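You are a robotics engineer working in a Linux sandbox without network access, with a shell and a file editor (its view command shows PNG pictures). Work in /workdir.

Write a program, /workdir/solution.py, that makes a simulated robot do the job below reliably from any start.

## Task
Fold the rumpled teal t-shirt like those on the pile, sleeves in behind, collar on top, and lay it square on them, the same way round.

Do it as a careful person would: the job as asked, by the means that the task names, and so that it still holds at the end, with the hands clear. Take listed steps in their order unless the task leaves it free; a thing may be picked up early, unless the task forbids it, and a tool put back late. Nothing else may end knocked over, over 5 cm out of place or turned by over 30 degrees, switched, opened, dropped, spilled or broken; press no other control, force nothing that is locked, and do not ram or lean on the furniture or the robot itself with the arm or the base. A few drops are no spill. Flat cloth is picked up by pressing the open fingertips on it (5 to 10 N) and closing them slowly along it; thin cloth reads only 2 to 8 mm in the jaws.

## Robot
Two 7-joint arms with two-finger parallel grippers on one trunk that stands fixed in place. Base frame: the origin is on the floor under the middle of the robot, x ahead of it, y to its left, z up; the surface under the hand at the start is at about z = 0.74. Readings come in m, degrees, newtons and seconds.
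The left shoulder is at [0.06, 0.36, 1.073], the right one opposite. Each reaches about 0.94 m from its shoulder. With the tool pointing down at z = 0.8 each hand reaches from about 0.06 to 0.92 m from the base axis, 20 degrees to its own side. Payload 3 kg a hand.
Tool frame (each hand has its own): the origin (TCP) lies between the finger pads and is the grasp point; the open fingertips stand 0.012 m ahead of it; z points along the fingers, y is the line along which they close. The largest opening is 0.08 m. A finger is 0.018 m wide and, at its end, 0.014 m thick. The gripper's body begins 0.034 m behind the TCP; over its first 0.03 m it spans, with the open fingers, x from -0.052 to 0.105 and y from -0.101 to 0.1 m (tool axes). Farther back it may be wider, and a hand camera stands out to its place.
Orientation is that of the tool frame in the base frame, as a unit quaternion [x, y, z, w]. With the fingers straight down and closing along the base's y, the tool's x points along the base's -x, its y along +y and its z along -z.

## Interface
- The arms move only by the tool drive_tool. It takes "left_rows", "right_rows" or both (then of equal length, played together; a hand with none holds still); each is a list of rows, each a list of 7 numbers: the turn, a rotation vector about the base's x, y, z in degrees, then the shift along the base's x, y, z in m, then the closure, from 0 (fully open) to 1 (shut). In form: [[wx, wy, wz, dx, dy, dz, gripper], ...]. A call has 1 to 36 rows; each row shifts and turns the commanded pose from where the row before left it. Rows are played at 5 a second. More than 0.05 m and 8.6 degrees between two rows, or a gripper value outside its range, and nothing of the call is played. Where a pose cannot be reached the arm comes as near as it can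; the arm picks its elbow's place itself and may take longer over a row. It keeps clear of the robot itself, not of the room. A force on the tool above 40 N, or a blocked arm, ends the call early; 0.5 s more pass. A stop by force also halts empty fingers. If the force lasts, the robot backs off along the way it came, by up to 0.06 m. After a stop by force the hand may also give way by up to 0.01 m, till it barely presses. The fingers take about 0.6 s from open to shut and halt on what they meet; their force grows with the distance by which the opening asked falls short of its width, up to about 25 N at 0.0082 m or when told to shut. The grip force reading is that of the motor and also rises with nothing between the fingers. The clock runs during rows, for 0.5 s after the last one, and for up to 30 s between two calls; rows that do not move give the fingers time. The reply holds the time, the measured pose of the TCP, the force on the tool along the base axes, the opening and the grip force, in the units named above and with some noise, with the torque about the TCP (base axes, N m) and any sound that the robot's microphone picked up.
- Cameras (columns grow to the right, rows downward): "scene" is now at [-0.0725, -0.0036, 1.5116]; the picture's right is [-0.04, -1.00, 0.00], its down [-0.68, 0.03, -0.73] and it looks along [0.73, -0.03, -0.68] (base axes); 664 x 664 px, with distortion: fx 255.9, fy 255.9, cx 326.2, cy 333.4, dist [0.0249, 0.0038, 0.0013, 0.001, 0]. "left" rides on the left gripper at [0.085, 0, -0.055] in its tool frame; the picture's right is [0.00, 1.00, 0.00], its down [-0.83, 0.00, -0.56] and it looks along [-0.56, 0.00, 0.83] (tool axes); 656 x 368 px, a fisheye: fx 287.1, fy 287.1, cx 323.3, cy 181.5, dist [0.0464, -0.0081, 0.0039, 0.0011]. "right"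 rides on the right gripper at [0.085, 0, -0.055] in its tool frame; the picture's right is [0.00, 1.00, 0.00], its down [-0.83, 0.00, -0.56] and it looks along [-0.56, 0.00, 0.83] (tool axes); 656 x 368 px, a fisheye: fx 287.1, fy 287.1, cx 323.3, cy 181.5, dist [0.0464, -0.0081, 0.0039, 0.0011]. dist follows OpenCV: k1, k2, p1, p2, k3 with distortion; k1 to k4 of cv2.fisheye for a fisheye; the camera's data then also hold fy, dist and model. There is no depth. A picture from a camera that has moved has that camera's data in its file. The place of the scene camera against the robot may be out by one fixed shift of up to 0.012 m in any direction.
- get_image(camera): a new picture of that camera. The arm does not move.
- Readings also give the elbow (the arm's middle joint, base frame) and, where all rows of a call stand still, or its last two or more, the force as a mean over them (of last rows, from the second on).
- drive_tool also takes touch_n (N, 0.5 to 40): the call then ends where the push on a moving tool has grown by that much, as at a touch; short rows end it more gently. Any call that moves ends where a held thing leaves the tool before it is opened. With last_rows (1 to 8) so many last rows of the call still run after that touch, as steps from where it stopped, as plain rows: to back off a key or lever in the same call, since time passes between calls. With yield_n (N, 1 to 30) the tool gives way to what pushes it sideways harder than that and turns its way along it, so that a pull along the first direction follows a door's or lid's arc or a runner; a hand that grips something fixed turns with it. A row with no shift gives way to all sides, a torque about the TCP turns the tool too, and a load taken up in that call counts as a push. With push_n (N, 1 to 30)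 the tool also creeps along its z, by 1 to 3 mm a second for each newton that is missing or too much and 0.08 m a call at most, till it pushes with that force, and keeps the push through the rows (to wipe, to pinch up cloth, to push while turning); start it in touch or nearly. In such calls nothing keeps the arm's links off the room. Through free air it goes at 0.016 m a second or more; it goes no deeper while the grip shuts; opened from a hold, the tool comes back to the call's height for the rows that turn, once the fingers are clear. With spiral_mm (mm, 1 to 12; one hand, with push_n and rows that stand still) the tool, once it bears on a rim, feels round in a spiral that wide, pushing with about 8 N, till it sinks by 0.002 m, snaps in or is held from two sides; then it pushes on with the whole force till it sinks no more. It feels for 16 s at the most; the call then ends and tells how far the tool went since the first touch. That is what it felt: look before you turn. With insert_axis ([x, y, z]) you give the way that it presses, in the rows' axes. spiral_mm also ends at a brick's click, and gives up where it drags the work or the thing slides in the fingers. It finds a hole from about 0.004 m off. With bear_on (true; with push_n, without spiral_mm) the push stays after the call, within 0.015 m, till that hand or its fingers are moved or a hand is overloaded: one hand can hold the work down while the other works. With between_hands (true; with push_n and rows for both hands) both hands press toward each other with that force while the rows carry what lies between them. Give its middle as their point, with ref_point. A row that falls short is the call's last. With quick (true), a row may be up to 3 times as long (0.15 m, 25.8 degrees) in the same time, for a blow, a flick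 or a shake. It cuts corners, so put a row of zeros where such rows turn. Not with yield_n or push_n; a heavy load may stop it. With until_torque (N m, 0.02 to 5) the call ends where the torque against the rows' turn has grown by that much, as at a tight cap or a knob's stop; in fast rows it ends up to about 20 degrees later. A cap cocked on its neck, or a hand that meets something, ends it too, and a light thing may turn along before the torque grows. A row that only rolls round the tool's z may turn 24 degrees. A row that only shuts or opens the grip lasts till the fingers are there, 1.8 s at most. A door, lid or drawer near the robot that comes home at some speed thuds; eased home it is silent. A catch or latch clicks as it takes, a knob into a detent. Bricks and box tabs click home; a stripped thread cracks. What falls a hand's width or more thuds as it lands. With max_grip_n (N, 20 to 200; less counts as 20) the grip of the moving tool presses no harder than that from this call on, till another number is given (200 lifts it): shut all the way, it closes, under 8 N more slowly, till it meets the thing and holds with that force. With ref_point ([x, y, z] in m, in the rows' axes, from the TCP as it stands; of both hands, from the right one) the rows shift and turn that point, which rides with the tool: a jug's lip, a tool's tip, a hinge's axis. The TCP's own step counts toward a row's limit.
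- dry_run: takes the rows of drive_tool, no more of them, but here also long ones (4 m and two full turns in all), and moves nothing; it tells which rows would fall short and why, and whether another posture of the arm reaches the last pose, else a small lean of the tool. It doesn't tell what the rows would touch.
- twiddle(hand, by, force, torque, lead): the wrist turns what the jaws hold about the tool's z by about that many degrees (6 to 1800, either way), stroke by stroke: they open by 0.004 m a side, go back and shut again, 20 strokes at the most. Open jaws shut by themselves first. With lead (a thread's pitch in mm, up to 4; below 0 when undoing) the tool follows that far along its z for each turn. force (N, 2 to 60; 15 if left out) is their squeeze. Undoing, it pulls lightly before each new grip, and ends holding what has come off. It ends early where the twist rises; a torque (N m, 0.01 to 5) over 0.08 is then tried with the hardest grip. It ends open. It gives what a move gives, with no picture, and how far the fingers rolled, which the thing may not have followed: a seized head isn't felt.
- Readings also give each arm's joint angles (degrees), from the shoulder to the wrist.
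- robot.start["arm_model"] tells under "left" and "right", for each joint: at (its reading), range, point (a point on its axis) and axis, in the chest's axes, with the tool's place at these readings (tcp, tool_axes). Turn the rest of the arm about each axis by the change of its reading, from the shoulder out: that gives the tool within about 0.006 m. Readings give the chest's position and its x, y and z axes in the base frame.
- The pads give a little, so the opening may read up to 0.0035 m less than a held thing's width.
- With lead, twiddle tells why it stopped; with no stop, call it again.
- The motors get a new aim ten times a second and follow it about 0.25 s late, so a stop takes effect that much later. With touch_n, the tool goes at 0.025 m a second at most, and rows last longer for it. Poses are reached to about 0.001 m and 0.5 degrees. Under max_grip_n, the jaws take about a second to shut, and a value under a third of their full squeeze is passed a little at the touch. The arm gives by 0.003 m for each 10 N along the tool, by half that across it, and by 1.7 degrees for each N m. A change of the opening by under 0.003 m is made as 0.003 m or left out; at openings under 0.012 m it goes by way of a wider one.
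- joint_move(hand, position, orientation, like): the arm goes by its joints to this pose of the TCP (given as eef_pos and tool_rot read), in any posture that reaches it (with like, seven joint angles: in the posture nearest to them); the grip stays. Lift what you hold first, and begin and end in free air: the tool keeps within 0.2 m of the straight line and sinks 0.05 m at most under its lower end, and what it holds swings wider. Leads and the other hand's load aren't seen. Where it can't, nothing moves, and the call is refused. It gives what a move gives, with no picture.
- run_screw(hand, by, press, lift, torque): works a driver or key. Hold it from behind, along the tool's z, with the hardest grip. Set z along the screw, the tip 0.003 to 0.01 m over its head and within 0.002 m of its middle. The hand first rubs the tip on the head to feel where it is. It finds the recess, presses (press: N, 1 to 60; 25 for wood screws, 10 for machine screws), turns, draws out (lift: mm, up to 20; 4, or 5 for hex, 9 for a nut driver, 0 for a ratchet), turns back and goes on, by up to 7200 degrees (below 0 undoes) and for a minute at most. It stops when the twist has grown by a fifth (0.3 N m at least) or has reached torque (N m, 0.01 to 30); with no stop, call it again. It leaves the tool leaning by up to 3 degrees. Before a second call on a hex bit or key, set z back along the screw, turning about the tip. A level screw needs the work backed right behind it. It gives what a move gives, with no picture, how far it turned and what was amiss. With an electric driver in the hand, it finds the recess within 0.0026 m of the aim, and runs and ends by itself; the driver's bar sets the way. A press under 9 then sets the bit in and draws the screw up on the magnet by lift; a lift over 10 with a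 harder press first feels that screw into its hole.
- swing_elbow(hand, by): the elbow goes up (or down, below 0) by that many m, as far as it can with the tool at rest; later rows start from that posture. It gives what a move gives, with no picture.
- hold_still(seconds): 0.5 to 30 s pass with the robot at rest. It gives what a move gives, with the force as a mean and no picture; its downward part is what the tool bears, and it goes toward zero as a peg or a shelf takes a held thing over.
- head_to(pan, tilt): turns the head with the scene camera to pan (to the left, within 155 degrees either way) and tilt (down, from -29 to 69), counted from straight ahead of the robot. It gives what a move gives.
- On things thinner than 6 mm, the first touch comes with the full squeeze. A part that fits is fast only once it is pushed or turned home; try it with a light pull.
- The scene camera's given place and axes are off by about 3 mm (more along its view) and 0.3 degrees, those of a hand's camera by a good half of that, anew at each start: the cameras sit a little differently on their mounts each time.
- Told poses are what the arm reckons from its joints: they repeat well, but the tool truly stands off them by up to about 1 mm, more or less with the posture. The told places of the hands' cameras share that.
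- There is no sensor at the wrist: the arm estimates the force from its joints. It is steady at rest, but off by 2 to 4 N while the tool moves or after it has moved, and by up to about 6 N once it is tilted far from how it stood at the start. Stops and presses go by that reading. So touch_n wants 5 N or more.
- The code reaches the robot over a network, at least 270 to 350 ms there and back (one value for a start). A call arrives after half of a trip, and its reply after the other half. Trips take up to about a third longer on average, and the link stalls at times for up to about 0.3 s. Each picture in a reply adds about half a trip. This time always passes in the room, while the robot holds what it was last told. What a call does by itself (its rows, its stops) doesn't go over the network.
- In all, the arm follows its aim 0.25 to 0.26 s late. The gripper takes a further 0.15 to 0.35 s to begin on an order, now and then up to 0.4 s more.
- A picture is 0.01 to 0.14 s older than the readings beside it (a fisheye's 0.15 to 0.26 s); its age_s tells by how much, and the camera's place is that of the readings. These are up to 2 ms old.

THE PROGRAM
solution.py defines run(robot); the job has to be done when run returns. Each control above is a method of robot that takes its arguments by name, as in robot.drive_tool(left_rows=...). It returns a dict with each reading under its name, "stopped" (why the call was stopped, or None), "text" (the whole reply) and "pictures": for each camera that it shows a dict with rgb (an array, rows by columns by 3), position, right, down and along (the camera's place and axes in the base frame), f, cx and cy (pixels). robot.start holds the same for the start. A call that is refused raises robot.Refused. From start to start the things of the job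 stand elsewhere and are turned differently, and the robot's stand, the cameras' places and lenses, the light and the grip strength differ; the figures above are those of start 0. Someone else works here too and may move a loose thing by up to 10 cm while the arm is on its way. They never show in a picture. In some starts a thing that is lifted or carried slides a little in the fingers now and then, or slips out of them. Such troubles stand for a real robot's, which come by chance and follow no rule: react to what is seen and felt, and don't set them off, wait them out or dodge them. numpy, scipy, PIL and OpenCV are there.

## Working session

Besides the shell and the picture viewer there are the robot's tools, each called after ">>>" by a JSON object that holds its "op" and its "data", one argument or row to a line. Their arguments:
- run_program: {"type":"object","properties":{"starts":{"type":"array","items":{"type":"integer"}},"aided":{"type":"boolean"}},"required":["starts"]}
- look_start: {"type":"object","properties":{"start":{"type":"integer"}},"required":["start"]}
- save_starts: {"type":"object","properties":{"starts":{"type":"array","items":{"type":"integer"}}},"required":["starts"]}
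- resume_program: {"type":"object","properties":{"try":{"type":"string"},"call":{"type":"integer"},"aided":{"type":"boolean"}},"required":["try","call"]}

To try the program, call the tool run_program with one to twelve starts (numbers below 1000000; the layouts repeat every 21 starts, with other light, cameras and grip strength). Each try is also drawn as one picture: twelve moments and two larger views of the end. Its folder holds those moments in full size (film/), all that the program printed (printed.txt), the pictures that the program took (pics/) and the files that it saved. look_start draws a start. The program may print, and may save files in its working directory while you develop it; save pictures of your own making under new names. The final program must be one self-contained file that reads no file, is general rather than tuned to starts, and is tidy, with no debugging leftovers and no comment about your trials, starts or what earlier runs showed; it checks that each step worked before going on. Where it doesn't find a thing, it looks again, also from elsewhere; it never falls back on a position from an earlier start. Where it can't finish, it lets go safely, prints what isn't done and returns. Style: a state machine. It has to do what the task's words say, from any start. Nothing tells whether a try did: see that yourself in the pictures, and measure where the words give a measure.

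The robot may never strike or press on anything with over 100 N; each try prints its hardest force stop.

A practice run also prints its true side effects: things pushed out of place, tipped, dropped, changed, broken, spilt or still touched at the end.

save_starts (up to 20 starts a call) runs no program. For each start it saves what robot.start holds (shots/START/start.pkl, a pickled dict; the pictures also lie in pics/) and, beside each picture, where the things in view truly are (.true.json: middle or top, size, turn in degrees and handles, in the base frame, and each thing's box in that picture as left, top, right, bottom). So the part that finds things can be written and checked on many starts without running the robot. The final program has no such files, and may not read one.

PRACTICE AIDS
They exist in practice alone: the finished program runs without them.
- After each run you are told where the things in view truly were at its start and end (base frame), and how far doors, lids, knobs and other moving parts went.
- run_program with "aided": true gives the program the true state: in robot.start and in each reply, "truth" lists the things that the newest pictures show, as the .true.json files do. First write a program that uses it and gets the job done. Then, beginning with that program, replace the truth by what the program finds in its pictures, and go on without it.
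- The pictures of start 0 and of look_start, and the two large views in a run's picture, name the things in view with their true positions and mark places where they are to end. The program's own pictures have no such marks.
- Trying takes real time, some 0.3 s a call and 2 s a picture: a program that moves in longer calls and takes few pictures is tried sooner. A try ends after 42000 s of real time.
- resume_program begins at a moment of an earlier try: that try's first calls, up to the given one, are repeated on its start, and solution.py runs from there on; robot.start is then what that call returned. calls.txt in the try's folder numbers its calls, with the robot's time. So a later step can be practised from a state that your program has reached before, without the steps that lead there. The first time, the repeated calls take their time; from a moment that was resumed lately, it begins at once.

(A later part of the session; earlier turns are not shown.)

```bash
cd /workdir; sed -n 314,326p dev/src/d_job.py; cat dev/fake2.py; cat dev/e10.py; cat dev/dig.sh
```

```text
        self.arms.arrange_elbows(*make_way, {self.lead: p})
        self.grab({self.lead: p}, 0.035, make_way)
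        self.trailed = self.passes = 0
        return self.trail

    def trail(self):
        """Hangs the shirt from one hand, trails it over the mat and takes its far tip with the other."""
        lead, free, aim = self.lead, OTHER[self.lead], self.arms.aim
        side, yaw = SIDE[lead], -SIDE[lead] * 60
        start = np.array([self.near + 0.06, self.middle - 0.19 * side])
        end = np.array([min(self.near + 0.3, 0.85), self.middle + 0.26 * side])
        look = {free: self.looking(self.middle - 0.12 * side)}
        release = self.arms.releasing({free: aim[free]}) if aim[free][Z] < 0.9 else [{}]
"""kinematic stand-in with scripted silhouettes: crashes, row limits, reach, clearances"""
import numpy; numpy.set_printoptions(suppress=True,linewidth=200)
import pickle,sys,numpy as np,os,json,glob,cv2,time
from scipy.spatial.transform import Rotation as Rot
sys.path.insert(0,'/workdir/dev')
from cam import load
from ik import Arm
ARM={h:Arm(h) for h in('left','right')}
SRC=sys.argv[1]
class Fake:
    class Refused(Exception): pass
    def __init__(s,k,ns):
        s.ns=ns; s.k=k
        s.start=pickle.load(open(f'/workdir/shots/{k}/start.pkl','rb')); s.st=dict(s.start); s.st['stopped']=None; s.st['text']='time:'
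        s.first=load(glob.glob(f'/workdir/runs/005_start{k}/p01*.png')[0]); s.npic=0; s.rel={}; s.job=None; s.said=set(); s.gap={}; s.swings=[]
        s.yaw={h:0.0 for h in ('left','right')}
    def dry_run(s,**kw):
        s.st['time']+=.35; ok=True; ns=s.ns; Q={h:np.radians(s.st[h+'_joint angles']) for h in ARM}
        cur={h:[np.array(s.st[h+'_eef_pos']),Rot.from_quat(s.st[h+'_tool_rot'])] for h in ARM}
        for h in ARM:
            rows=kw.get(h+'_rows') or []; assert len(rows)<=36 and sum(np.linalg.norm(r[3:6]) for r in rows)<4 and sum(np.linalg.norm(r[:3]) for r in rows)<720
            for r in rows:
                cur[h][0]=cur[h][0]+r[3:6]; cur[h][1]=Rot.from_rotvec(r[:3],degrees=True)*cur[h][1]
                Q[h]=ARM[h].step(Q[h],cur[h][0],cur[h][1].as_matrix(),it=8)
                if np.linalg.norm(ARM[h].fk(Q[h])[0]-cur[h][0])>0.004: ok=False
        return {'text':'every row is in reach' if ok else 'short','stopped':None}
    def joint_move(s,hand,position,orientation,like):
        q=ARM[hand].step(np.radians(like),np.array(position),Rot.from_quat(orientation).as_matrix(),it=30)
        s.st[hand+'_joint angles']=np.degrees(q).tolist(); s.st[hand+'_elbow']=ARM[hand].fk(q)[2][3].tolist(); s.st['time']+=2; s.swings.append((s.state,hand[0],round(np.degrees(q[2])))); s.st['stopped']=None
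        return dict(s.st)
    def hold_still(s,seconds): s.st['time']+=seconds+.35; return dict(s.st)
    def get_image(s,camera):
        s.st['time']+=0.45; s.npic+=1
        if s.state=='survey':
            if s.st['left_eef_pos'][1]<0.3: return {'text':'','stopped':None,'pictures':{camera:s.first}}
            return {'text':'','stopped':None,'pictures':{camera:load(glob.glob(f'/workdir/runs/005_start{s.k}/p0[23]_tip_left.png')[0])}}
        if s.job.stage=='loose' and s.prev=='survey': return {'text':'','stopped':None,'pictures':{camera:s.first}}
        return {'text':'','stopped':None,'pictures':{camera:{**s.first,'fake':1,'cam':camera}}}
    def warn(s,what,*a):
        key=(what,s.state,a[0])
        if key not in s.said: s.said.add(key); print('  ',s.k,s.state,what,*a)
    def drive_tool(s,**kw):
        ns=s.ns; J=s.job; cur={}
        for h in ('left','right'): cur[h]=[np.array(s.st[h+'_eef_pos']),Rot.from_quat(s.st[h+'_tool_rot'])]
        n=len(kw.get('left_rows') or kw['right_rows']); assert 1<=n<=36; stop=None
        for i in range(n):
            P={}
            for h in cur:
                rows=kw.get(h+'_rows')
                if rows:
                    assert len(rows)==n; r=rows[i]
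                    assert np.linalg.norm(r[:3])<=8.6 and np.linalg.norm(r[3:6])<=0.05 and 0<=r[6]<=1,r
                    cur[h][0]=cur[h][0]+r[3:6]; cur[h][1]=Rot.from_rotvec(r[:3],degrees=True)*cur[h][1]
                    if s.st[h+'_grip_width']<0.005 and r[6]<0.99: s.rel[h]=cur[h][0][:2].copy()
                    s.st[h+'_grip_width']=max(0.004,0.08*(1-r[6]))
                p,R=cur[h]
                if 'touch_n' in kw and i==5 and p[2]>1: stop='the force changed by as much'
                if 'touch_n' in kw and p[2]<0.755 and rows: p[2]=0.755; stop='the force changed by as much'
                ax=R.apply([0,0,1]); lean=np.degrees(np.arccos(min(1,-ax[2])))*ax[:2]/max(1e-9,np.linalg.norm(ax[:2]))
                yaw=ns['bearing']((ns['leaning'](lean).inv()*R).apply([-1,0,0])); s.yaw[h]+=ns['wrap'](yaw-s.yaw[h])
                P[h]=q=ns['pose'](p[:2],p[2],s.yaw[h],lean)
                if not rows: continue
                jq=ARM[h].step(np.radians(s.st[h+'_joint angles']),p,R.as_matrix()); s.st[h+'_joint angles']=np.degrees(jq).tolist(); x,_,JP,_=ARM[h].fk(jq); s.st[h+'_elbow']=JP[3].tolist()
                if np.linalg.norm(x-p)>0.006: s.warn('IK',h,np.round(q,3),np.round(np.degrees(jq)),round(np.linalg.norm(x-p),3))
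                if h=='left' and J and J.home is not None:
                    py=J.home.centre[1]; hx=J.home.centre[0]+0.011-0.373; e=JP[3]; seg=e+np.linspace(0,1,24)[:,None]*(JP[5]-e); near=seg[np.abs(seg[:,0]-hx)<0.03]
                    m=min(py+0.10-0.13-e[1], np.hypot(max(0,abs(e[0]-hx)-0.065),max(0,py+0.04-0.13-e[1]))+min(0,py+0.04-0.13-e[1])*(abs(e[0]-hx)<0.065), py+0.04-0.09-near[:,1].max(initial=-1))
                    if m<s.gap.get(s.state,(9,))[0]: s.gap[s.state]=(round(float(m),3),np.round(e[:2],2).tolist(),np.round(p,2).tolist(),round(np.degrees(jq[2])))
                sp=ns['stretch'](h,q)
                if sp>0.708: s.warn('REACH',h,round(sp,3),np.round(q,3))
                if not -205<ns['SIDE'][h]*(q[3]-ns['heading'](h,q[:2]))<115: s.warn('YAW',h,np.round(q,3))
                body=p+R.apply([[x,y,z] for x,y in((.105,.03),(.105,-.03),(-.04,.1),(-.04,-.1),(.03,.1),(.03,-.1)) for z in (-.034,)]+[[x,y,-.2] for x,y in((.07,0),(-.07,0),(0,.07),(0,-.07))])
                if J and J.pile is not None:
                    if (body[body[:,0]>J.near-0.03][:,2]<0.743).any(): s.warn('TABLE',h,np.round(q,3),round(body[:,2].min(),3))
                    if ((body[:,0]<J.near+0.0)&(body[:,1]>(J.home or J.pile).centre[1]+0.05)).any(): s.warn('DOOR',h,np.round(q,3))
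                    if not J.clear_of_pile(q): s.warn('PILE',h,np.round(q,3))
            if ns['clearance'](P)<0.2: s.warn('CLOSE','',round(ns['clearance'](P),3),np.round(P['left'],2),np.round(P['right'],2))
            s.st['time']+=0.2
            if stop: break
        for h in cur: s.st[h+'_eef_pos']=cur[h][0].tolist(); s.st[h+'_tool_rot']=cur[h][1].as_quat().tolist()
        s.st['time']+=0.9; s.st['stopped']=stop
        return dict(s.st)
def scripted(f,ns):
    J=f.job; H=ns['HALF_SHIRT']; whole=np.vstack([H,H[::-1]*[-1,1]]); lo=ns['left_of']; tw=ns['towards']
    if f.state=='trail':
        a=J.arms.aim[J.lead][:2]; d=tw(a,np.array([J.near+0.06,J.middle-0.19*ns['SIDE'][J.lead]])); L=0.36 if J.trailed<1+f.k%2 else 0.46
        return [np.array([a,a+d*L/2+lo(d)*.06,a+d*L,a+d*L/2-lo(d)*.06])]
    if f.prev=='spread':
        h='left' if f.k//2%2 else 'right'; a,b=f.rel[h],f.rel[ns['OTHER'][h]]
        A,B=np.array([.142,.42]),np.array([-.233,.122]); d=tw(A,B); loc=np.c_[(whole-A)@d,(whole-A)@lo(d)]
        e=tw(a,b); n=lo(e)*-np.sign(lo(e)[0]); out=[]
        for sg in (1,-1):
            Q=loc*[1,sg]; C=[]
            for p,q in zip(Q,np.roll(Q,-1,0)):
                if p[1]>=0: C.append(p)
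                if p[1]*q[1]<0: C.append(p+(q-p)*p[1]/(p[1]-q[1]))
            C=np.array(C); out.append(a+C[:,:1]*e+C[:,1:]*n)
        return out
    if f.prev=='fold_far_side' or f.state=='fold_far_side':
        sl=J.sleeve_hand; e=ns['SIDE'][sl]; c=max(J.near+0.225,0.76); y=f.rel.get(sl,np.zeros(2))[1]+e*0.124
        w=whole.copy(); w[:,0]=np.minimum(w[:,0],0.0925)
        return [np.c_[c+w[:,0],y-e*w[:,1]]]
    if J.stage in('turned','laid'):
        a=J.home.axis; c=lo(a)*0.088; p=J.parking
        return [np.array([p+c,p-c,p-c+0.22*a,p+c+0.22*a])]
    e=J.collar_way; hy=f.hem=(f.rel['right' if e>0 else 'left'][1]-e*0.014) if f.prev=='fold_near_side' else f.hem; x=max(J.near+0.012,0.545)+0.0925
    w=whole.copy(); w[:,0]=np.clip(w[:,0],-0.0925,0.0925)
    if f.prev=='fold_in_half': w[:,1]=np.minimum(w[:,1],0.21)
    return [np.c_[x+w[:,0],hy+e*(0.434-w[:,1])]]
os.makedirs('/tmp/fk',exist_ok=True); os.chdir('/tmp/fk')
for k in map(int,sys.argv[2:]):
    ns={}; exec(compile(open(SRC).read(),'solution.py','exec'),ns); f=Fake(k,ns); f.state=f.prev=None
    TV=ns['TopView']; init=TV.__init__
    def fake_init(self,picture,z):
        init(self,picture,z)
        if 'fake' not in picture or f.state in('verify','lay_on_pile','fetch_pile','return_pile'): return
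        self.teal&=ns['GRID'][...,1]>f.job.home.corners()[:,1].min()-0.01; self.teal&=f.job.pile is f.job.home; m=np.zeros(self.teal.shape,np.uint8)
        for P in scripted(f,ns): cv2.fillPoly(m,[np.round(ns['to_cells'](P)[:,::-1]).astype(np.int32)],1)
        self.teal|=m>0; self.orange&=m==0
        if picture['cam']=='scene' and f.k%3==0 and f.flips==1: self.orange|=m>0
    TV.__init__=fake_init; f.flips=0
    DJ=ns['DevJob']; note=DJ.note; mp=DJ.measure_pile
    def fmp(s,picture,guess):
        if f.state=='survey': return mp(s,picture,guess)
        import copy
        p=copy.copy(s.pile); d=guess-p.centre; p.centre=p.centre+d; p.foot=p.foot+d; s.pile=p; return True
    DJ.measure_pile=fmp
    def nt(s,*w):
        f.job=s
        if w[0]=='state':
            if f.state not in('inspect','choose'): f.prev=f.state
            f.state=w[1]; f.flips+=w[1]=='fold_far_side'
        note(s,*w)
    DJ.note=nt; t=time.process_time(); ns['run'](f); print(k,'time %.0f'%f.st['time'],'cpu %.1f'%(time.process_time()-t),f.state,f.swings,''.join('\n      %s %s'%(k,v) for k,v in f.gap.items() if v[0]<0.035))
    os.system(f'cp log.txt log{k}.txt')
def run(robot):
    k = lane(robot); job = DevJob(Proxy(robot)); job.survey(); arms = job.arms
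    x0 = max(job.near + 0.012, 0.545) + 0.018; span = 0.125
    def pair(y, z, nx, ny, fy, pinch):
        far = np.array([x0 + span, y])
        opts = [pose(far, z, -180, (t, fy), SIDE_OPENING) for t in range(-10, 32, 2)]
        f = min(opts, key=lambda p: max(stretch('left', p), FULL_STRETCH - 0.008)) if pinch else reaching('left', far, z, -180, (-10, fy), SIDE_OPENING)
        return {'left': f, 'right': reaching('right', (x0, y), z, 0, (nx, ny), SIDE_OPENING)}
    def dry(*legs):
        tracks = arms.plan(legs); count = len(tracks['left']); picks = np.unique(np.linspace(0, count - 1, 14).round().astype(int))
        t = robot.dry_run(**{h + '_rows': rows_along([tr[i] for i in picks]) for h, tr in tracks.items()})['text']
        return 'ok' if 'every row is in reach' in t else t[:170]
    arms.move({h: job.resting(h) for h in HANDS})
    mid = pair(0.05, 0.88, 36, 0, 0, True)
    log('mid', dry(mid)); arms.arrange_elbows(mid); arms.move(mid)
    for y in (0.23, 0.28):
        for nx in (30, 37, 45):
            for ny, fy in ((0, 0), (12, 0), (12, -12), (0, -25), (-15, -25)):
                p = pair(y, 0.756 if y < 0.25 else 0.785, nx, ny, fy, True)
                log(y, nx, ny, fy, p['right'][LEAN], dry(p))
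    for y in (-0.12, -0.16, -0.2):
        for nx in (30, 37, 45):
            for pinch in (True, False):
                p = pair(y, 0.756 if pinch else 0.785, nx, 0 if pinch else 20, 0, pinch)
                log(y, nx, pinch, p['left'][LEAN], dry(p))
    for y, ny, fy, pinch in ((0.23, 0, 0, True), (0.05, 0, 0, False), (-0.19, 20, 0, False), (-0.12, 0, 0, True), (0.27, 0, -25, False)):
        p = pair(y, 0.85, 40, ny, fy, pinch)
        try: arms.move(p); log('moved', y, arms.reading['left_joint angles'], arms.reading['right_joint angles'])
        except Exception as e: log('fail', y, e)
        job.robot.tag = 'inline'; job.picture('scene')
# dig.sh run lanes...
r=$1; shift
for k in "$@"; do echo "== $k"; python3 - /workdir/runs/${r}_start$k/log.txt <<'P'
import sys,re
out=[];t='0';pic=''
for l in open(sys.argv[1]):
    l=l.rstrip()
    m=re.match(r'   c\d+ t=([\d.]+)',l)
    if m: t=m.group(1).split('.')[0]; continue
    if l.startswith('   c'): pic=l.split()[0][1:]; continue
    if re.match(r'state (choose|inspect|survey|trail)|lane|pile|hang|sides \(\)|try|lifted|over|laid|halved',l): continue
    if l.startswith('stage'): l='\n[p%s t%s] '%(pic,t)+l.split(' area')[0][6:]
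    if l.startswith('sides'): l='S'
    l=l.replace('state ','>').replace('length ','L').replace('; the commanded pose is now the measured one','')
    l=re.sub(r" yaws \{'left': (\S+), 'right': (\S+)\} sleeve",r' \1 \2',l)
    out.append(l[:210])
print(' '.join(out))
P
done
```

```bash
cd /workdir/dev; sh dig.sh 018 1 4 2; cat top.py; cat ../runs/019_start*/log.txt | grep -v "^   c" | cut -c1-200 | head -80
```

```text
== 1
mat [0.522,-0.222] 
[p6 t10] loose >take_tip L0.4126 L0.4632 >spread span 0.4632 0.5258 
[p30 t76] spread S >take_side >fold_far_side face up False -90 90 right 
[p43 t109] loose S >take_side >fold_far_side face up True -90 90 right 
[p56 t143] loose S >take_side >fold_far_side face up False -90 90 right 
[p69 t175] one side S one side misfit 0.004227 crease [0.081,0.103] wavy 0.005476 hem [0.142,0.436] cuff [0.248,0.11] origin [0.781,-0.195] 92.5 >fold_near_side right held [0.314,0.091] flap 0.1167 left held [0.234,0.406] flap 0.04503 
[p77 t196] strip strip centre [0.626,0.016] -90.42 widths [0.18,0.179] L0.4276 wavy 0.005018 skew 0.2071 notch 0.01226 >fold_in_half half [0.628,0.217,0.755,-0.416,0.0,-0.0,0.035] [0.625,-0.17,0.785,-0.416,14.796,14.323,0.0] 
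[p84 t212] packet packet foot [0.633,0.022] -93.9 widths [0.185,0.176] L0.2081 wavy 0.003084 skew -3.074 fill 0.937 notch 0.01016 >turn_over carry [0.557,0.003,0.755,-3.9,29.907,-2.039,0.06] [0.706,-0.007,0.755,176.1,-10.0,0.682,0.06] [0.781,-0.011,0.958,-88.373,22.567,-19.651,0.0] [0.785,-0.16,0.958,91.627,21.431,20.333,0.0] 
[p96 t242] turned packet foot [0.532,-0.086] -3.181 widths [0.184,0.207] L0.2281 wavy 0.005563 skew 1.951 fill 0.9002 notch 0.01287 >fetch_pile 
[p108 t274] turned packet foot [0.531,-0.086] -2.917 widths [0.183,0.208] L0.2291 wavy 0.006578 skew 1.507 fill 0.8957 notch 0.01307 >lay_on_pile carry [0.558,-0.014,0.755,-92.917,-0.992,-19.466,0.06] [0.551,-0.161,0.755,87.083,1.044,20.482,0.06] [0.823,0.292,1.021,-86.839,23.1,-19.307,0.0] [0.831,0.146,1.021,93.161,51.004,40.366,0.0] >return_pile >verify
== 4
mat [0.524,-0.224] 
[p6 t10] loose >take_tip L0.4138 L0.4442 >spread span 0.4442 0.5142 
[p30 t79] spread S >take_side >fold_far_side face up False -90 90 right 
[p43 t112] loose S >take_side >fold_far_side face up True -90 90 right 
[p56 t144] loose S >take_side >fold_far_side face up False -90 90 right 
[p69 t176] one side S one side misfit 0.005457 crease [0.089,0.101] wavy 0.008586 hem [0.147,0.432] cuff [0.242,0.109] origin [0.781,-0.203] 92.5 >fold_near_side right held [0.315,0.1] flap 0.1175 left held [0.235,0.41] flap 0.04517 
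[p77 t196] strip strip centre [0.628,0.025] -90.18 widths [0.169,0.178] L0.4203 wavy 0.006742 skew -3.328 notch 0.01409 >fold_in_half half [0.629,0.222,0.755,-0.181,0.0,-0.0,0.035] [0.628,-0.151,0.785,-0.181,11.982,17.297,0.0] 
[p84 t212] packet packet foot [0.634,0.029] -90.81 widths [0.194,0.179] L0.2105 wavy 0.004273 skew 1.75 fill 0.931 notch 0.01448 >turn_over carry [0.555,0.006,0.755,-0.807,29.996,-0.423,0.06] [0.713,0.004,0.755,179.193,-8.253,1.114,0.06] [0.785,-0.009,0.961,-88.55,8.51,-20.044,0.0] [0.789,-0.167,0.961,91.45,7.498,19.943,0.0] 
[p96 t243] turned packet foot [0.508,-0.089] 2.872 widths [0.186,0.195] L0.237 wavy 0.002191 skew 1.332 fill 0.9197 notch 0.01359 >fetch_pile 
[p108 t273] turned packet foot [0.508,-0.088] 2.735 widths [0.185,0.196] L0.237 wavy 0.002557 skew 0.9575 fill 0.9179 notch 0.01351 >lay_on_pile carry [0.529,-0.013,0.755,-87.265,0.977,-20.454,0.06] [0.536,-0.162,0.755,92.735,-0.932,19.501,0.06] [0.828,0.288,1.029,-86.735,9.158,-20.081,0.0] [0.837,0.139,1.029,93.265,48.944,46.885,0.0] >return_pile >verify
== 2
mat [0.522,-0.324] 
[p7 t12] loose >take_tip L0.4205 >spread span 0.4205 0.4905 
[p24 t59] spread S >take_side >fold_far_side face up False -90 90 right 
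[p37 t92] loose S >take_side >fold_far_side face up True -90 90 right 
[p50 t123] loose S >take_side >fold_far_side face up False -90 90 right 
[p63 t155] one side S one side misfit 0.006335 crease [0.104,0.095] wavy 0.01431 hem [0.143,0.44] cuff [0.24,0.103] origin [0.764,-0.246] 88.5 >fold_near_side right held [0.324,0.113] flap 0.1255 left held [0.226,0.43] flap 0.03521 
[p71 t175] strip strip centre [0.628,-0.005] -88.79 widths [0.182,0.182] L0.4173 wavy 0.009001 skew 10.81 notch 0.01507 >fold_in_half half [0.623,0.19,0.755,1.211,0.0,0.0,0.035] [0.631,-0.17,0.785,1.211,15.532,13.026,0.0] 
[p78 t192] packet packet foot [0.638,0.002] -91.99 widths [0.187,0.187] L0.2194 wavy 0.009435 skew 0.5533 fill 0.9146 notch 0.01765 >turn_over carry [0.562,-0.004,0.755,-1.985,29.976,-1.039,0.03] [0.713,-0.009,0.755,178.015,-10.0,0.347,0.03] [0.807,-0.065,0.969,-88.04,15.643,-24.015,0.0] [0.812,-0.217,0.969,91.96,7.323,19.92,0.0] 
[p90 t222] turned packet foot [0.536,-0.164] 12.66 widths [0.195,0.253] L0.258 wavy 0.01266 skew 7.277 fill 0.9066 notch 0.0155 >fetch_pile 
[p101 t251] turned packet foot [0.535,-0.165] 12.62 widths [0.195,0.253] L0.2582 wavy 0.01324 skew 7.437 fill 0.9056 notch 0.01634 >lay_on_pile carry [0.527,-0.086,0.755,-77.383,4.846,-21.649,0.03] [0.562,-0.24,0.755,102.617,-3.891,17.385,0.03] [0.853,0.242,1.052,-86.096,9.389,-20.088,0.0] [0.864,0.084,1.052,93.904,46.933,42.058,0.0] interrupted the fingers missed the cloth >recover 
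[p111 t273] turned packet foot [0.536,-0.162] 11.74 widths [0.194,0.255] L0.2588 wavy 0.01243 skew 6.241 fill 0.9077 notch 0.01442 >lay_on_pile carry [0.528,-0.083,0.755,-78.26,4.483,-21.574,0.03] [0.56,-0.238,0.755,101.74,-3.655,17.589,0.03] [0.853,0.242,1.053,-86.096,9.389,-20.088,0.0] [0.864,0.084,1.053,93.904,48.683,43.027,0.0] interrupted the fingers missed the cloth >recover 
[p121 t295] turned packet foot [0.538,-0.16] 10.29 widths [0.197,0.255] L0.2599 wavy 0.01302 skew 5.178 fill 0.9047 notch 0.01538 >lay_on_pile carry [0.532,-0.079,0.755,-79.708,3.892,-21.436,0.03] [0.561,-0.238,0.755,100.292,-3.254,17.92,0.03] [0.854,0.244,1.054,-86.096,9.389,-20.088,0.0] [0.865,0.083,1.054,93.904,48.722,42.955,0.0] interrupted the fingers missed the cloth >recover 
[p131 t318] turned packet foot [0.54,-0.16] 9.89 widths [0.197,0.255] L0.259 wavy 0.0164 skew 4.57 fill 0.9025 notch 0.01647 >lay_on_pile carry [0.535,-0.079,0.755,-80.11,3.73,-21.395,0.03] [0.562,-0.238,0.755,99.89,-3.14,18.011,0.03] [0.853,0.244,1.053,-86.096,9.389,-20.088,0.0] [0.864,0.083,1.053,93.904,46.968,41.996,0.0] interrupted the fingers missed the cloth >recover
import sys,glob,re
from cam import *
# usage: top.py run cols size lane:call ...  : contrast-stretched top views of the mat
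run=sys.argv[1]; cols=int(sys.argv[2]); size=int(sys.argv[3]); ims=[]
for a in sys.argv[4:]:
    k,pat=a.split(':')
    for f in sorted(glob.glob(f'/workdir/runs/{run}_start{k}/p[0-9]*.png')):
        n=os.path.basename(f)[:-4]
        if n.endswith('scene') or not (int(n[1:4])==int(pat) if pat.isdigit() else re.search(pat,n)): continue
        c=load(f); im=ortho(c,0.745,0.48,0.94,-0.28,0.36,0.001).astype(np.float32)
        r,g,b=np.moveaxis(im,-1,0); m=(r<0.7*np.minimum(g,b)-4)
        v=(g+b)/2; med=np.median(v[m]) if m.any() else 100
        s=np.clip(150+(v/med-1)*330,0,255)
        im[m]=np.stack([s*0.55,s,s],-1)[m]
        im=np.ascontiguousarray(grid(np.clip(im,0,255).astype(np.uint8),0.94,0.36,0.001))
        for o in c['truth']:
            if 'lies_open' in o:
                for key,v in o.items():
                    if isinstance(v,list) and v and isinstance(v[0],list) and len(v)==4 and 'own' in key:
                        for i,p in enumerate(v): cv2.circle(im,(int((0.36-p[1])*1000),int((0.94-p[0])*1000)),4,(255,0,0) if i<2 else (255,0,255),-1)
        cv2.putText(im,f'{k} {n[:-5]}',(5,im.shape[0]-8),0,0.8,(255,255,0),2); ims.append(im)
save('/workdir/dev/o.png',tile(ims,cols,size)); print(len(ims))
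pile [0.748,0.438] 1.966 [0.176,0.187] 0.2269 print [0.729,0.442] 0.784
mat [0.522,-0.324]
mid ok
0.23 30 0 0 [30.0,0.0] ok
0.23 30 12 0 [30.0,12.0] ok
0.23 30 12 -12 [30.0,12.0] ok
0.23 30 0 -25 [30.0,0.0] ok
0.23 30 -15 -25 [30.0,-15.0] ok
0.23 37 0 0 [37.0,0.0] ok
0.23 37 12 0 [37.0,12.0] ok
0.23 37 12 -12 [37.0,12.0] ok
0.23 37 0 -25 [37.0,0.0] ok
0.23 37 -15 -25 [37.0,-15.0] ok
0.23 45 0 0 [45.0,0.0] ok
0.23 45 12 0 [45.0,12.0] ok
0.23 45 12 -12 [45.0,12.0] ok
0.23 45 0 -25 [45.0,0.0] ok
0.23 45 -15 -25 [45.0,-15.0] ok
0.28 30 0 0 [30.0,0.0] ok
0.28 30 12 0 [30.0,12.0] ok
0.28 30 12 -12 [30.0,12.0] ok
0.28 30 0 -25 [30.0,0.0] ok
0.28 30 -15 -25 [36.179,-7.138] ok
0.28 37 0 0 [37.0,0.0] ok
0.28 37 12 0 [37.0,12.0] ok
0.28 37 12 -12 [37.0,12.0] ok
0.28 37 0 -25 [37.0,0.0] ok
0.28 37 -15 -25 [41.943,-8.71] ok
0.28 45 0 0 [45.0,0.0] ok
0.28 45 12 0 [45.0,12.0] ok
0.28 45 12 -12 [45.0,12.0] ok
0.28 45 0 -25 [45.0,0.0] ok
0.28 45 -15 -25 [48.708,-10.283] ok
-0.12 30 True [8.0,0.0] left hand would fall short: row 5 (row 5: the arm would meet the other arm; short by 0.014 m and 1.0 degrees; no clear posture reaches the last pose from here)
-0.12 30 False [-0.466,-7.287] ok
-0.12 37 True [8.0,0.0] ok
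-0.12 37 False [-0.466,-7.287] ok
-0.12 45 True [8.0,0.0] ok
-0.12 45 False [-0.466,-7.287] ok
-0.16 30 True [20.0,0.0] left hand would fall short: row 4 (row 4: the arm would meet the other arm; short by 0.043 m and 5.0 degrees; no clear posture reaches the last pose from here; it does wi
-0.16 30 False [5.405,-12.755] ok
-0.16 37 True [20.0,0.0] left hand would fall short: row 4, 5 (row 4: the arm would meet the other arm; short by 0.005 m and 1.0 degrees; no clear posture reaches the last pose from here; it does
-0.16 37 False [5.405,-12.755] ok
-0.16 45 True [20.0,0.0] left hand would fall short: row 4 (row 4: the arm would meet the other arm; short by 0.041 m and 5.0 degrees; no clear posture reaches the last pose from here; it does wi
-0.16 45 False [5.405,-12.755] ok
-0.2 30 True [30.0,0.0] left hand would fall short: row 4 (row 4: the arm would meet the other arm; short by 0.041 m and 6.0 degrees; no clear posture reaches the last pose from here)
-0.2 30 False [12.391,-19.966] ok
-0.2 37 True [30.0,0.0] left hand would fall short: row 4, 6 (row 4: the arm would meet the other arm; short by 0.016 m and 2.0 degrees; no clear posture reaches the last pose from here)
-0.2 37 False [12.391,-19.966] left hand would fall short: row 4, 5 (row 4: the arm would meet the other arm; short by 0.043 m and 5.0 degrees; no clear posture reaches the last pose from here)
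-0.2 45 True [30.0,0.0] left hand would fall short: row 5, 6 (row 5: the arm would meet the other arm; short by 0.026 m and 4.0 degrees; no clear posture reaches the last pose from here)
-0.2 45 False [12.391,-19.966] left hand would fall short: row 4, 5, 6 (row 4: the arm would meet the other arm; short by 0.04 m and 5.0 degrees; no clear posture reaches the last pose from here)
moved 0.23 (19.2 37.1 -9.1 97.2 9.3 56.1 -174.7) (47 49.6 8.2 82.9 -66 40.2 101.2)
moved 0.05 (29.2 47 -5.5 79.4 9.2 63 -159.8) (41.3 30.9 -1.5 114 -84.2 23.9 117.1)
moved -0.19 (40.3 62.4 0 57.9 10 43.6 -146.1) (-73.1 81.5 72.8 140.3 -139.5 43.6 90.5)
moved -0.12 (42.5 59.5 -8 59.3 5.4 58.4 -143.9) (-52.9 75.6 78.2 137.7 -131 71.7 97)
moved 0.27 (0 36.4 2.6 99.6 29 57.1 -196.7) (17 85.4 76.4 72 -121.8 80.2 95.7)
pile [0.795,0.534] 1.612 [0.177,0.186] 0.2268 print [0.776,0.538] 0.7842
mat [0.568,-0.228]
mid ok
0.23 30 0 0 [30.0,0.0] ok
0.23 30 12 0 [30.0,12.0] ok
0.23 30 12 -12 [30.0,12.0] ok
0.23 30 0 -25 [30.0,0.0] ok
0.23 30 -15 -25 [32.695,-12.044] ok
0.23 37 0 0 [37.0,0.0] ok
0.23 37 12 0 [37.0,12.0] ok
0.23 37 12 -12 [37.0,12.0] ok
0.23 37 0 -25 [37.0,0.0] ok
0.23 37 -15 -25 [37.0,-15.0] ok
0.23 45 0 0 [45.0,0.0] ok
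0.23 45 12 0 [45.0,12.0] ok
0.23 45 12 -12 [45.0,12.0] ok
0.23 45 0 -25 [45.0,0.0] ok
0.23 45 -15 -25 [45.0,-15.0] ok
0.28 30 0 0 [32.574,3.062] ok
0.28 30 12 0 [30.0,12.0] ok
0.28 30 12 -12 [30.0,12.0] ok
0.28 30 0 -25 [32.574,3.062] ok
0.28 30 -15 -25 [41.583,-1.222] ok
0.28 37 0 0 [37.0,0.0] ok
```

```bash
cd /workdir/dev; python3 top.py 018 4 380 1:77 1:84 1:96 1:lay_on_pile 4:77 4:84 4:96 4:verify; ls ../runs/018_start1/ | tail -30 | tr '\n' ' '
```

```text
8
p069_oneside_left.png p077_strip_left.json p077_strip_left.png p084_packet_left.json p084_packet_left.png p091_lifted_scene.json p091_lifted_scene.png p093_over_scene.json p093_over_scene.png p096_turned_right.json p096_turned_right.png p099_fetch_pile_left.json p099_fetch_pile_left.png p106_fetch_pile_left.json p106_fetch_pile_left.png p108_turned_right.json p108_turned_right.png p115_lifted_scene.json p115_lifted_scene.png p117_over_scene.json p117_over_scene.png p121_over_left.json p121_over_left.png p126_verify_left.json p126_verify_left.png p128_verify_left.json p128_verify_left.png pics printed.txt solution.py 
```

View /workdir/dev/o.png

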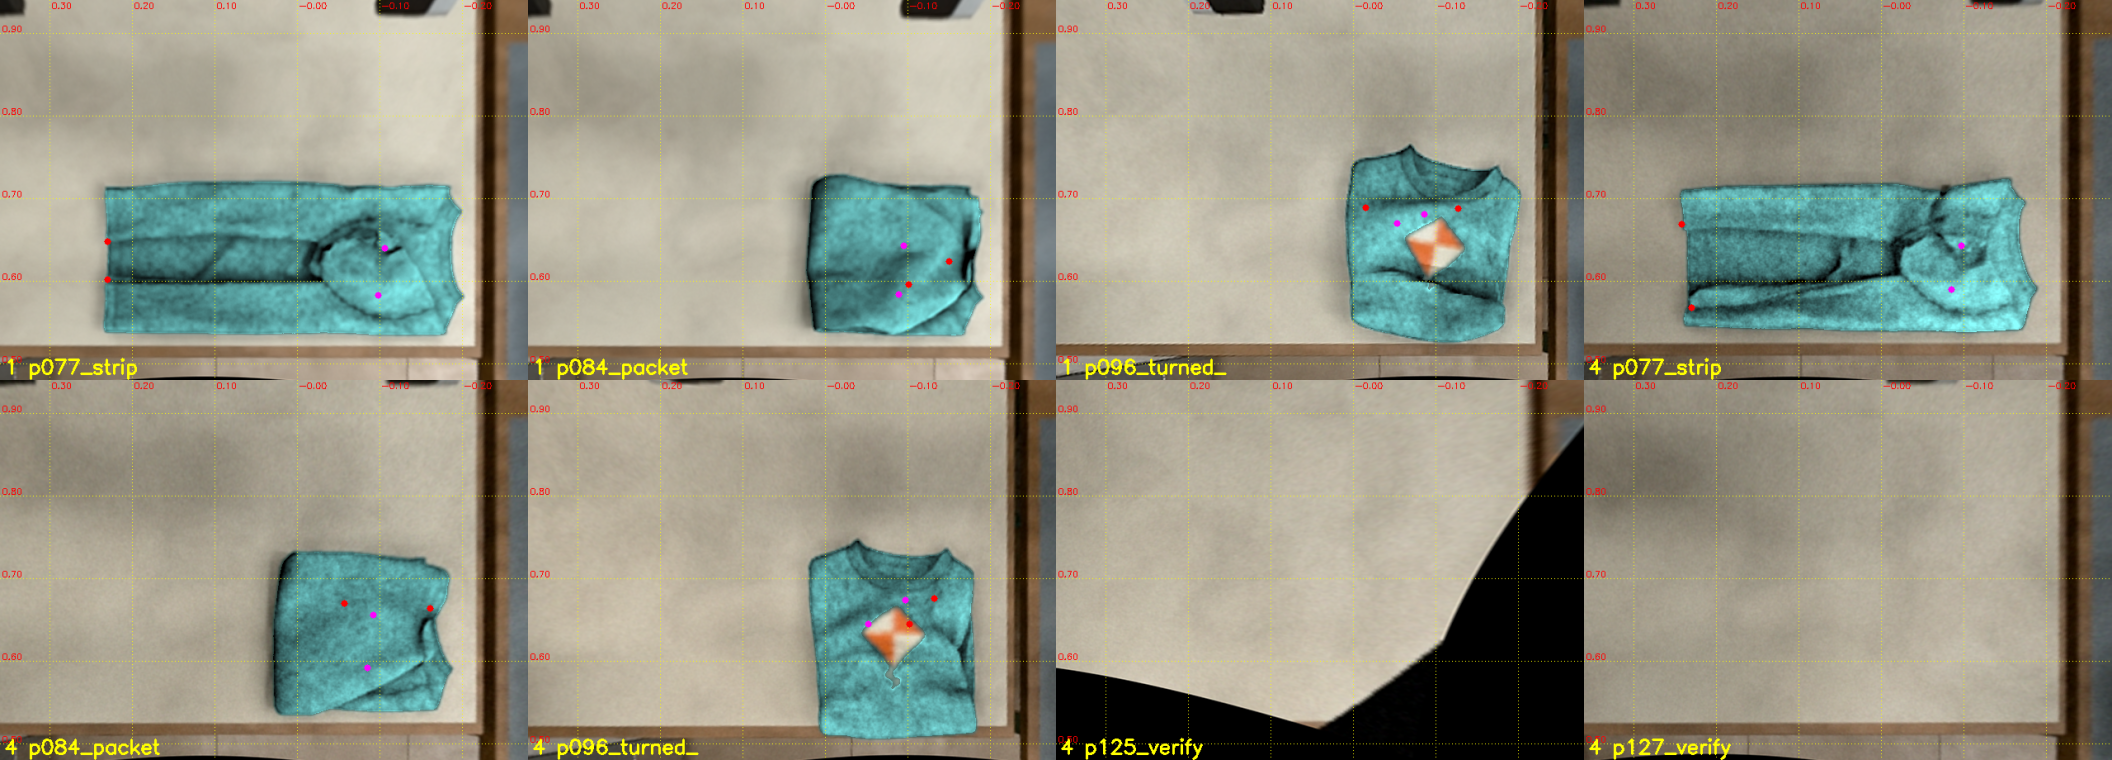

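```bash
cd /workdir/dev; cat pile.py; python3 pile.py 018 1,4 "fetch_pile|over_left|verify" 5 380; cat ../runs/018_start4/printed.txt | tail -20; ls ../runs/018_start4/film
```

```text
import sys,glob,re
from cam import *
# usage: pile.py run lanes pattern cols size : top views round the pile
run=sys.argv[1]; lanes=sys.argv[2].split(','); pat=sys.argv[3]; cols=int(sys.argv[4]); size=int(sys.argv[5])
ims=[]
for k in lanes:
    L=open(f'/workdir/runs/{run}_start{k}/log.txt').read()
    m=re.search(r'pile \[([\d.]+),([\d.]+)\]',L); px,py=float(m[1]),float(m[2])
    for f in sorted(glob.glob(f'/workdir/runs/{run}_start{k}/p[0-9]*.png')):
        n=os.path.basename(f)[:-4]
        if not re.search(pat,n): continue
        c=load(f); s=0.0007
        x1,y1=px+0.18,py+0.17
        im=np.ascontiguousarray(np.clip(ortho(c,0.79 if 'survey' not in n else 0.773,px-0.18,x1,py-0.17,y1,s)*1.0,0,255).astype(np.uint8))
        P=lambda x,y:(int((y1-y)/s),int((x1-x)/s))
        cv2.rectangle(im,P(px+0.1145,py+0.0905),P(px-0.1145,py-0.0905),(255,255,0),1)
        cv2.putText(im,f'{k} {n}',(5,im.shape[0]-10),0,0.7,(255,255,255),2); ims.append(im)
save('/workdir/dev/o.png',tile(ims,cols,size)); print(len(ims))
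10
00_0s.png
01_29s.png
02_49s.png
03_76s.png
04_98s.png
05_112s.png
06_137s.png
07_162s.png
08_200s.png
09_234s.png
10_279s.png
11_323s.png
```

View /workdir/dev/o.png

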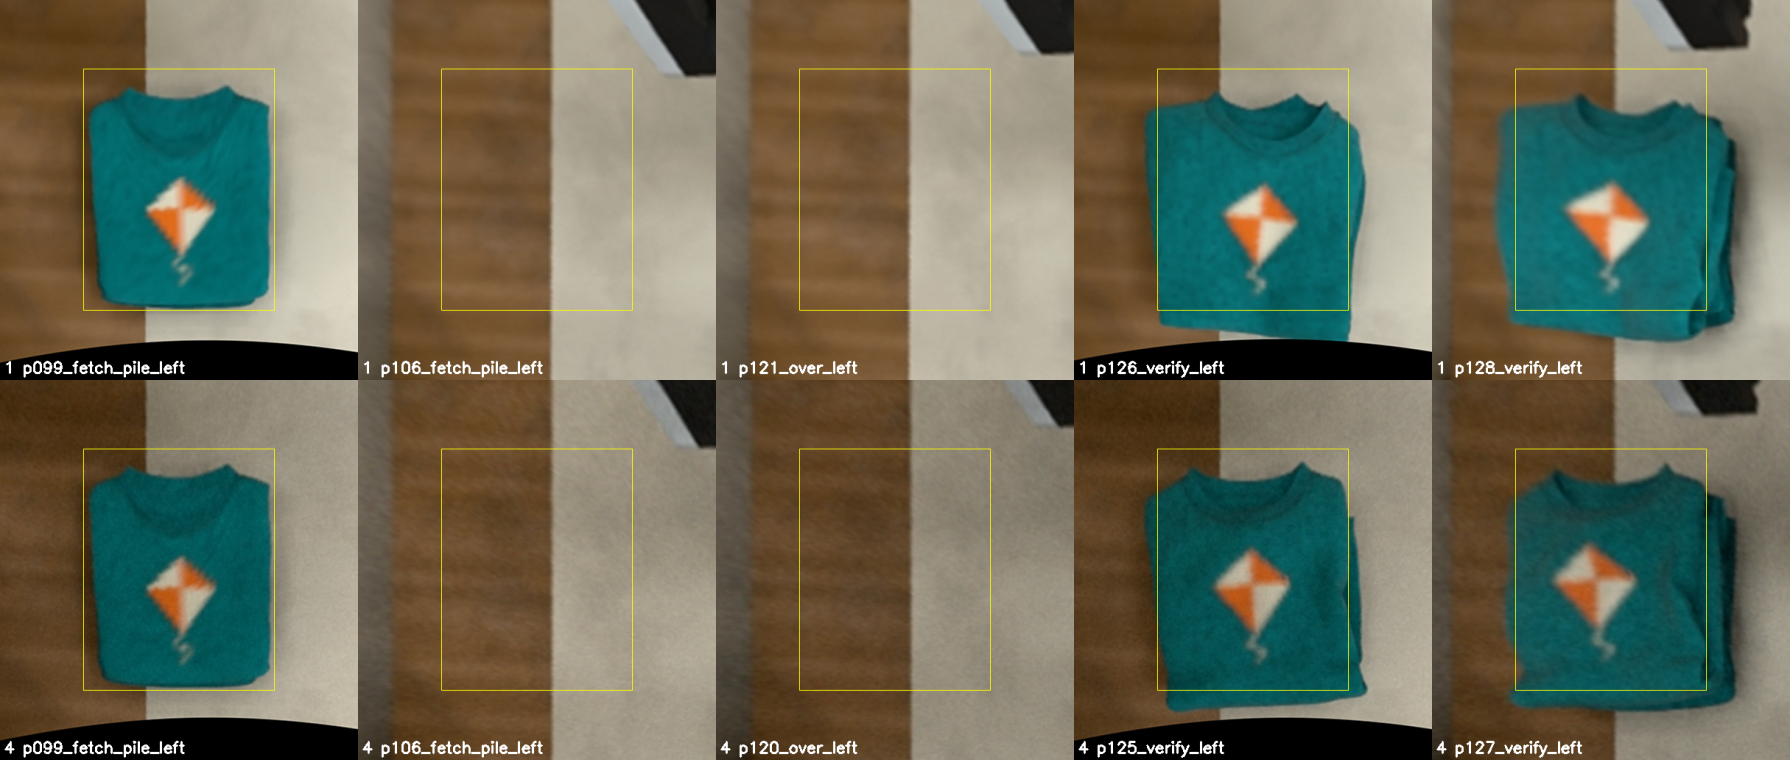

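```bash
cd /workdir/dev; cat t5.py; sh dig.sh 018 9 6; ls ../runs/018_start9/p*png | xargs -n1 basename | tr '\n' ' '; python3 top.py 018 4 380 "9:spread|loose|oneside"; grep -v "^   c" ../runs/019_start6/log.txt | grep -E "^-0.1[26]|^0.28 30" | cut -c1-150
```

```text
import sys,glob,re
from cam import *
ns={}; exec(open('src/a_base.py').read()+open('src/b_vision.py').read(),ns)
for k in range(12):
    L=open(f'/workdir/runs/018_start{k}/log.txt').read()
    py=float(re.search(r'pile \[([\d.]+),([\d.]+)\]',L)[2])
    fs=sorted(glob.glob(f'/workdir/runs/018_start{k}/p[0-9]*_loose_left.png'))
    c=load(fs[0]); v=ns['TopView'](c,0.745); sh=v.cloths((ns['GRID'][...,1]<py-0.11))[0]
    T=[o for o in c['truth'] if 'lies_open' in o][0]; own=np.array([v for kk,v in T.items() if 'own' in kk][0])[:,:2]
    m=re.search(r'state take_tip.*?TOUCH',L,re.S)[0].splitlines()[-1]
    l,r=[np.array(eval(x)) for x in re.findall(r'[lr](\[[^\]]*\]) F',m)]; p=l if l[2]<r[2] else r
    d=np.linalg.norm(sh.outline-sh.centre,axis=1); right=sh.outline[:,1]<sh.centre[1]-0.03
    print(k,'l' if p is l else 'r',p[:2],'cuffs',own[2:].tolist(),'max',round(d.max(),3),sh.outline[d.argmax()].round(3),'right max',round(d[right].max(),3),sh.outline[right][d[right].argmax()].round(3))
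    for f in fs[1:]+sorted(glob.glob(f'/workdir/runs/018_start{k}/p[0-9]*_oneside_left.png')):
        c=load(f); v=ns['TopView'](c,0.745); sh=v.cloths((ns['GRID'][...,1]<py-0.11))[0]
        fits=ns['SLEEVE'].search(sh); print('     ',f[-20:-9],[(round(m*1000,1),ns['end_of_seam'](sh,fr) is not None) for m,fr in fits[:3]],end='')
    print()
== 9
mat [0.522,-0.326] 
[p7 t11] loose >take_tip L0.4195 L0.4498 >spread span 0.4498 0.5143 
[p34 t84] spread S >take_side >fold_far_side face up False -90 90 right 
[p47 t118] loose S >take_side >fold_far_side face up True -90 90 right 
[p60 t151] loose >take_tip L0.3877 L0.4486 >spread span 0.4486 0.5105 
[p87 t224] spread S CAP
== 6
mat [0.568,-0.228] 
[p6 t10] loose >take_tip L0.3785 L0.4558 >spread span 0.4558 0.5258 
[p30 t72] spread S >take_side >fold_far_side face up True -90 90 left 
[p43 t102] loose S >take_side >fold_far_side face up False -90 90 left 
[p56 t132] loose S >take_side >fold_far_side face up True -90 90 left 
[p69 t164] loose S >take_side >fold_far_side face up False -90 90 left 
[p82 t193] one side S one side misfit 0.005497 crease [0.094,0.093] wavy 0.0276 hem [0.147,0.433] cuff [0.242,0.112] origin [0.793,0.288] -86 CAP
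p002_survey_left.png p005_survey_left.png p007_loose_left.png p015_trail_left.png p023_trail_right.png p034_spread_left.png p042_hang_scene.png p044_hang_scene.png p047_loose_left.png p055_hang_scene.png p057_hang_scene.png p060_loose_left.png p067_trail_right.png p075_trail_left.png p087_spread_left.png 5
0.28 30 0 0 [32.574,3.062] ok
0.28 30 12 0 [30.0,12.0] ok
0.28 30 12 -12 [30.0,12.0] ok
0.28 30 0 -25 [32.574,3.062] ok
0.28 30 -15 -25 [41.583,-1.222] ok
-0.12 30 True [20.0,0.0] left hand would fall short: row 3, 4 (row 3: the arm would meet the other arm; short by 0.005 m and 1.0 degrees; no clear pos
-0.12 30 False [7.82,-12.901] ok
-0.12 37 True [20.0,0.0] left hand would fall short: row 4 (row 4: the arm would meet the other arm; short by 0.025 m and 4.0 degrees; no clear postur
-0.12 37 False [7.82,-12.901] ok
-0.12 45 True [20.0,0.0] left hand would fall short: row 5 (row 5: the arm would meet the other arm; short by 0.015 m and 2.0 degrees; no clear postur
-0.12 45 False [7.82,-12.901] ok
-0.16 30 True [30.0,0.0] left hand would fall short: row 2, 3, 4 (row 2: the arm would meet the other arm; short by 0.008 m and 1.0 degrees; no clear 
-0.16 30 False [15.179,-19.748] left hand would fall short: row 5 (row 5: the arm would meet the other arm; short by 0.01 m and 1.0 degrees; no clear 
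-0.16 37 True [30.0,0.0] left hand would fall short: row 3, 4 (row 3: the arm would meet the other arm; short by 0.017 m and 3.0 degrees; no clear pos
-0.16 37 False [15.179,-19.748] left hand would fall short: row 5 (row 5: the arm would meet the other arm; short by 0.03 m and 4.0 degrees; no clear 
-0.16 45 True [30.0,0.0] left hand would fall short: row 4 (row 4: the arm would meet the other arm; short by 0.041 m and 7.0 degrees; no clear postur
-0.16 45 False [15.179,-19.748] left hand would fall short: row 5 (row 5: the arm would meet the other arm; short by 0.035 m and 5.0 degrees; no clear
```

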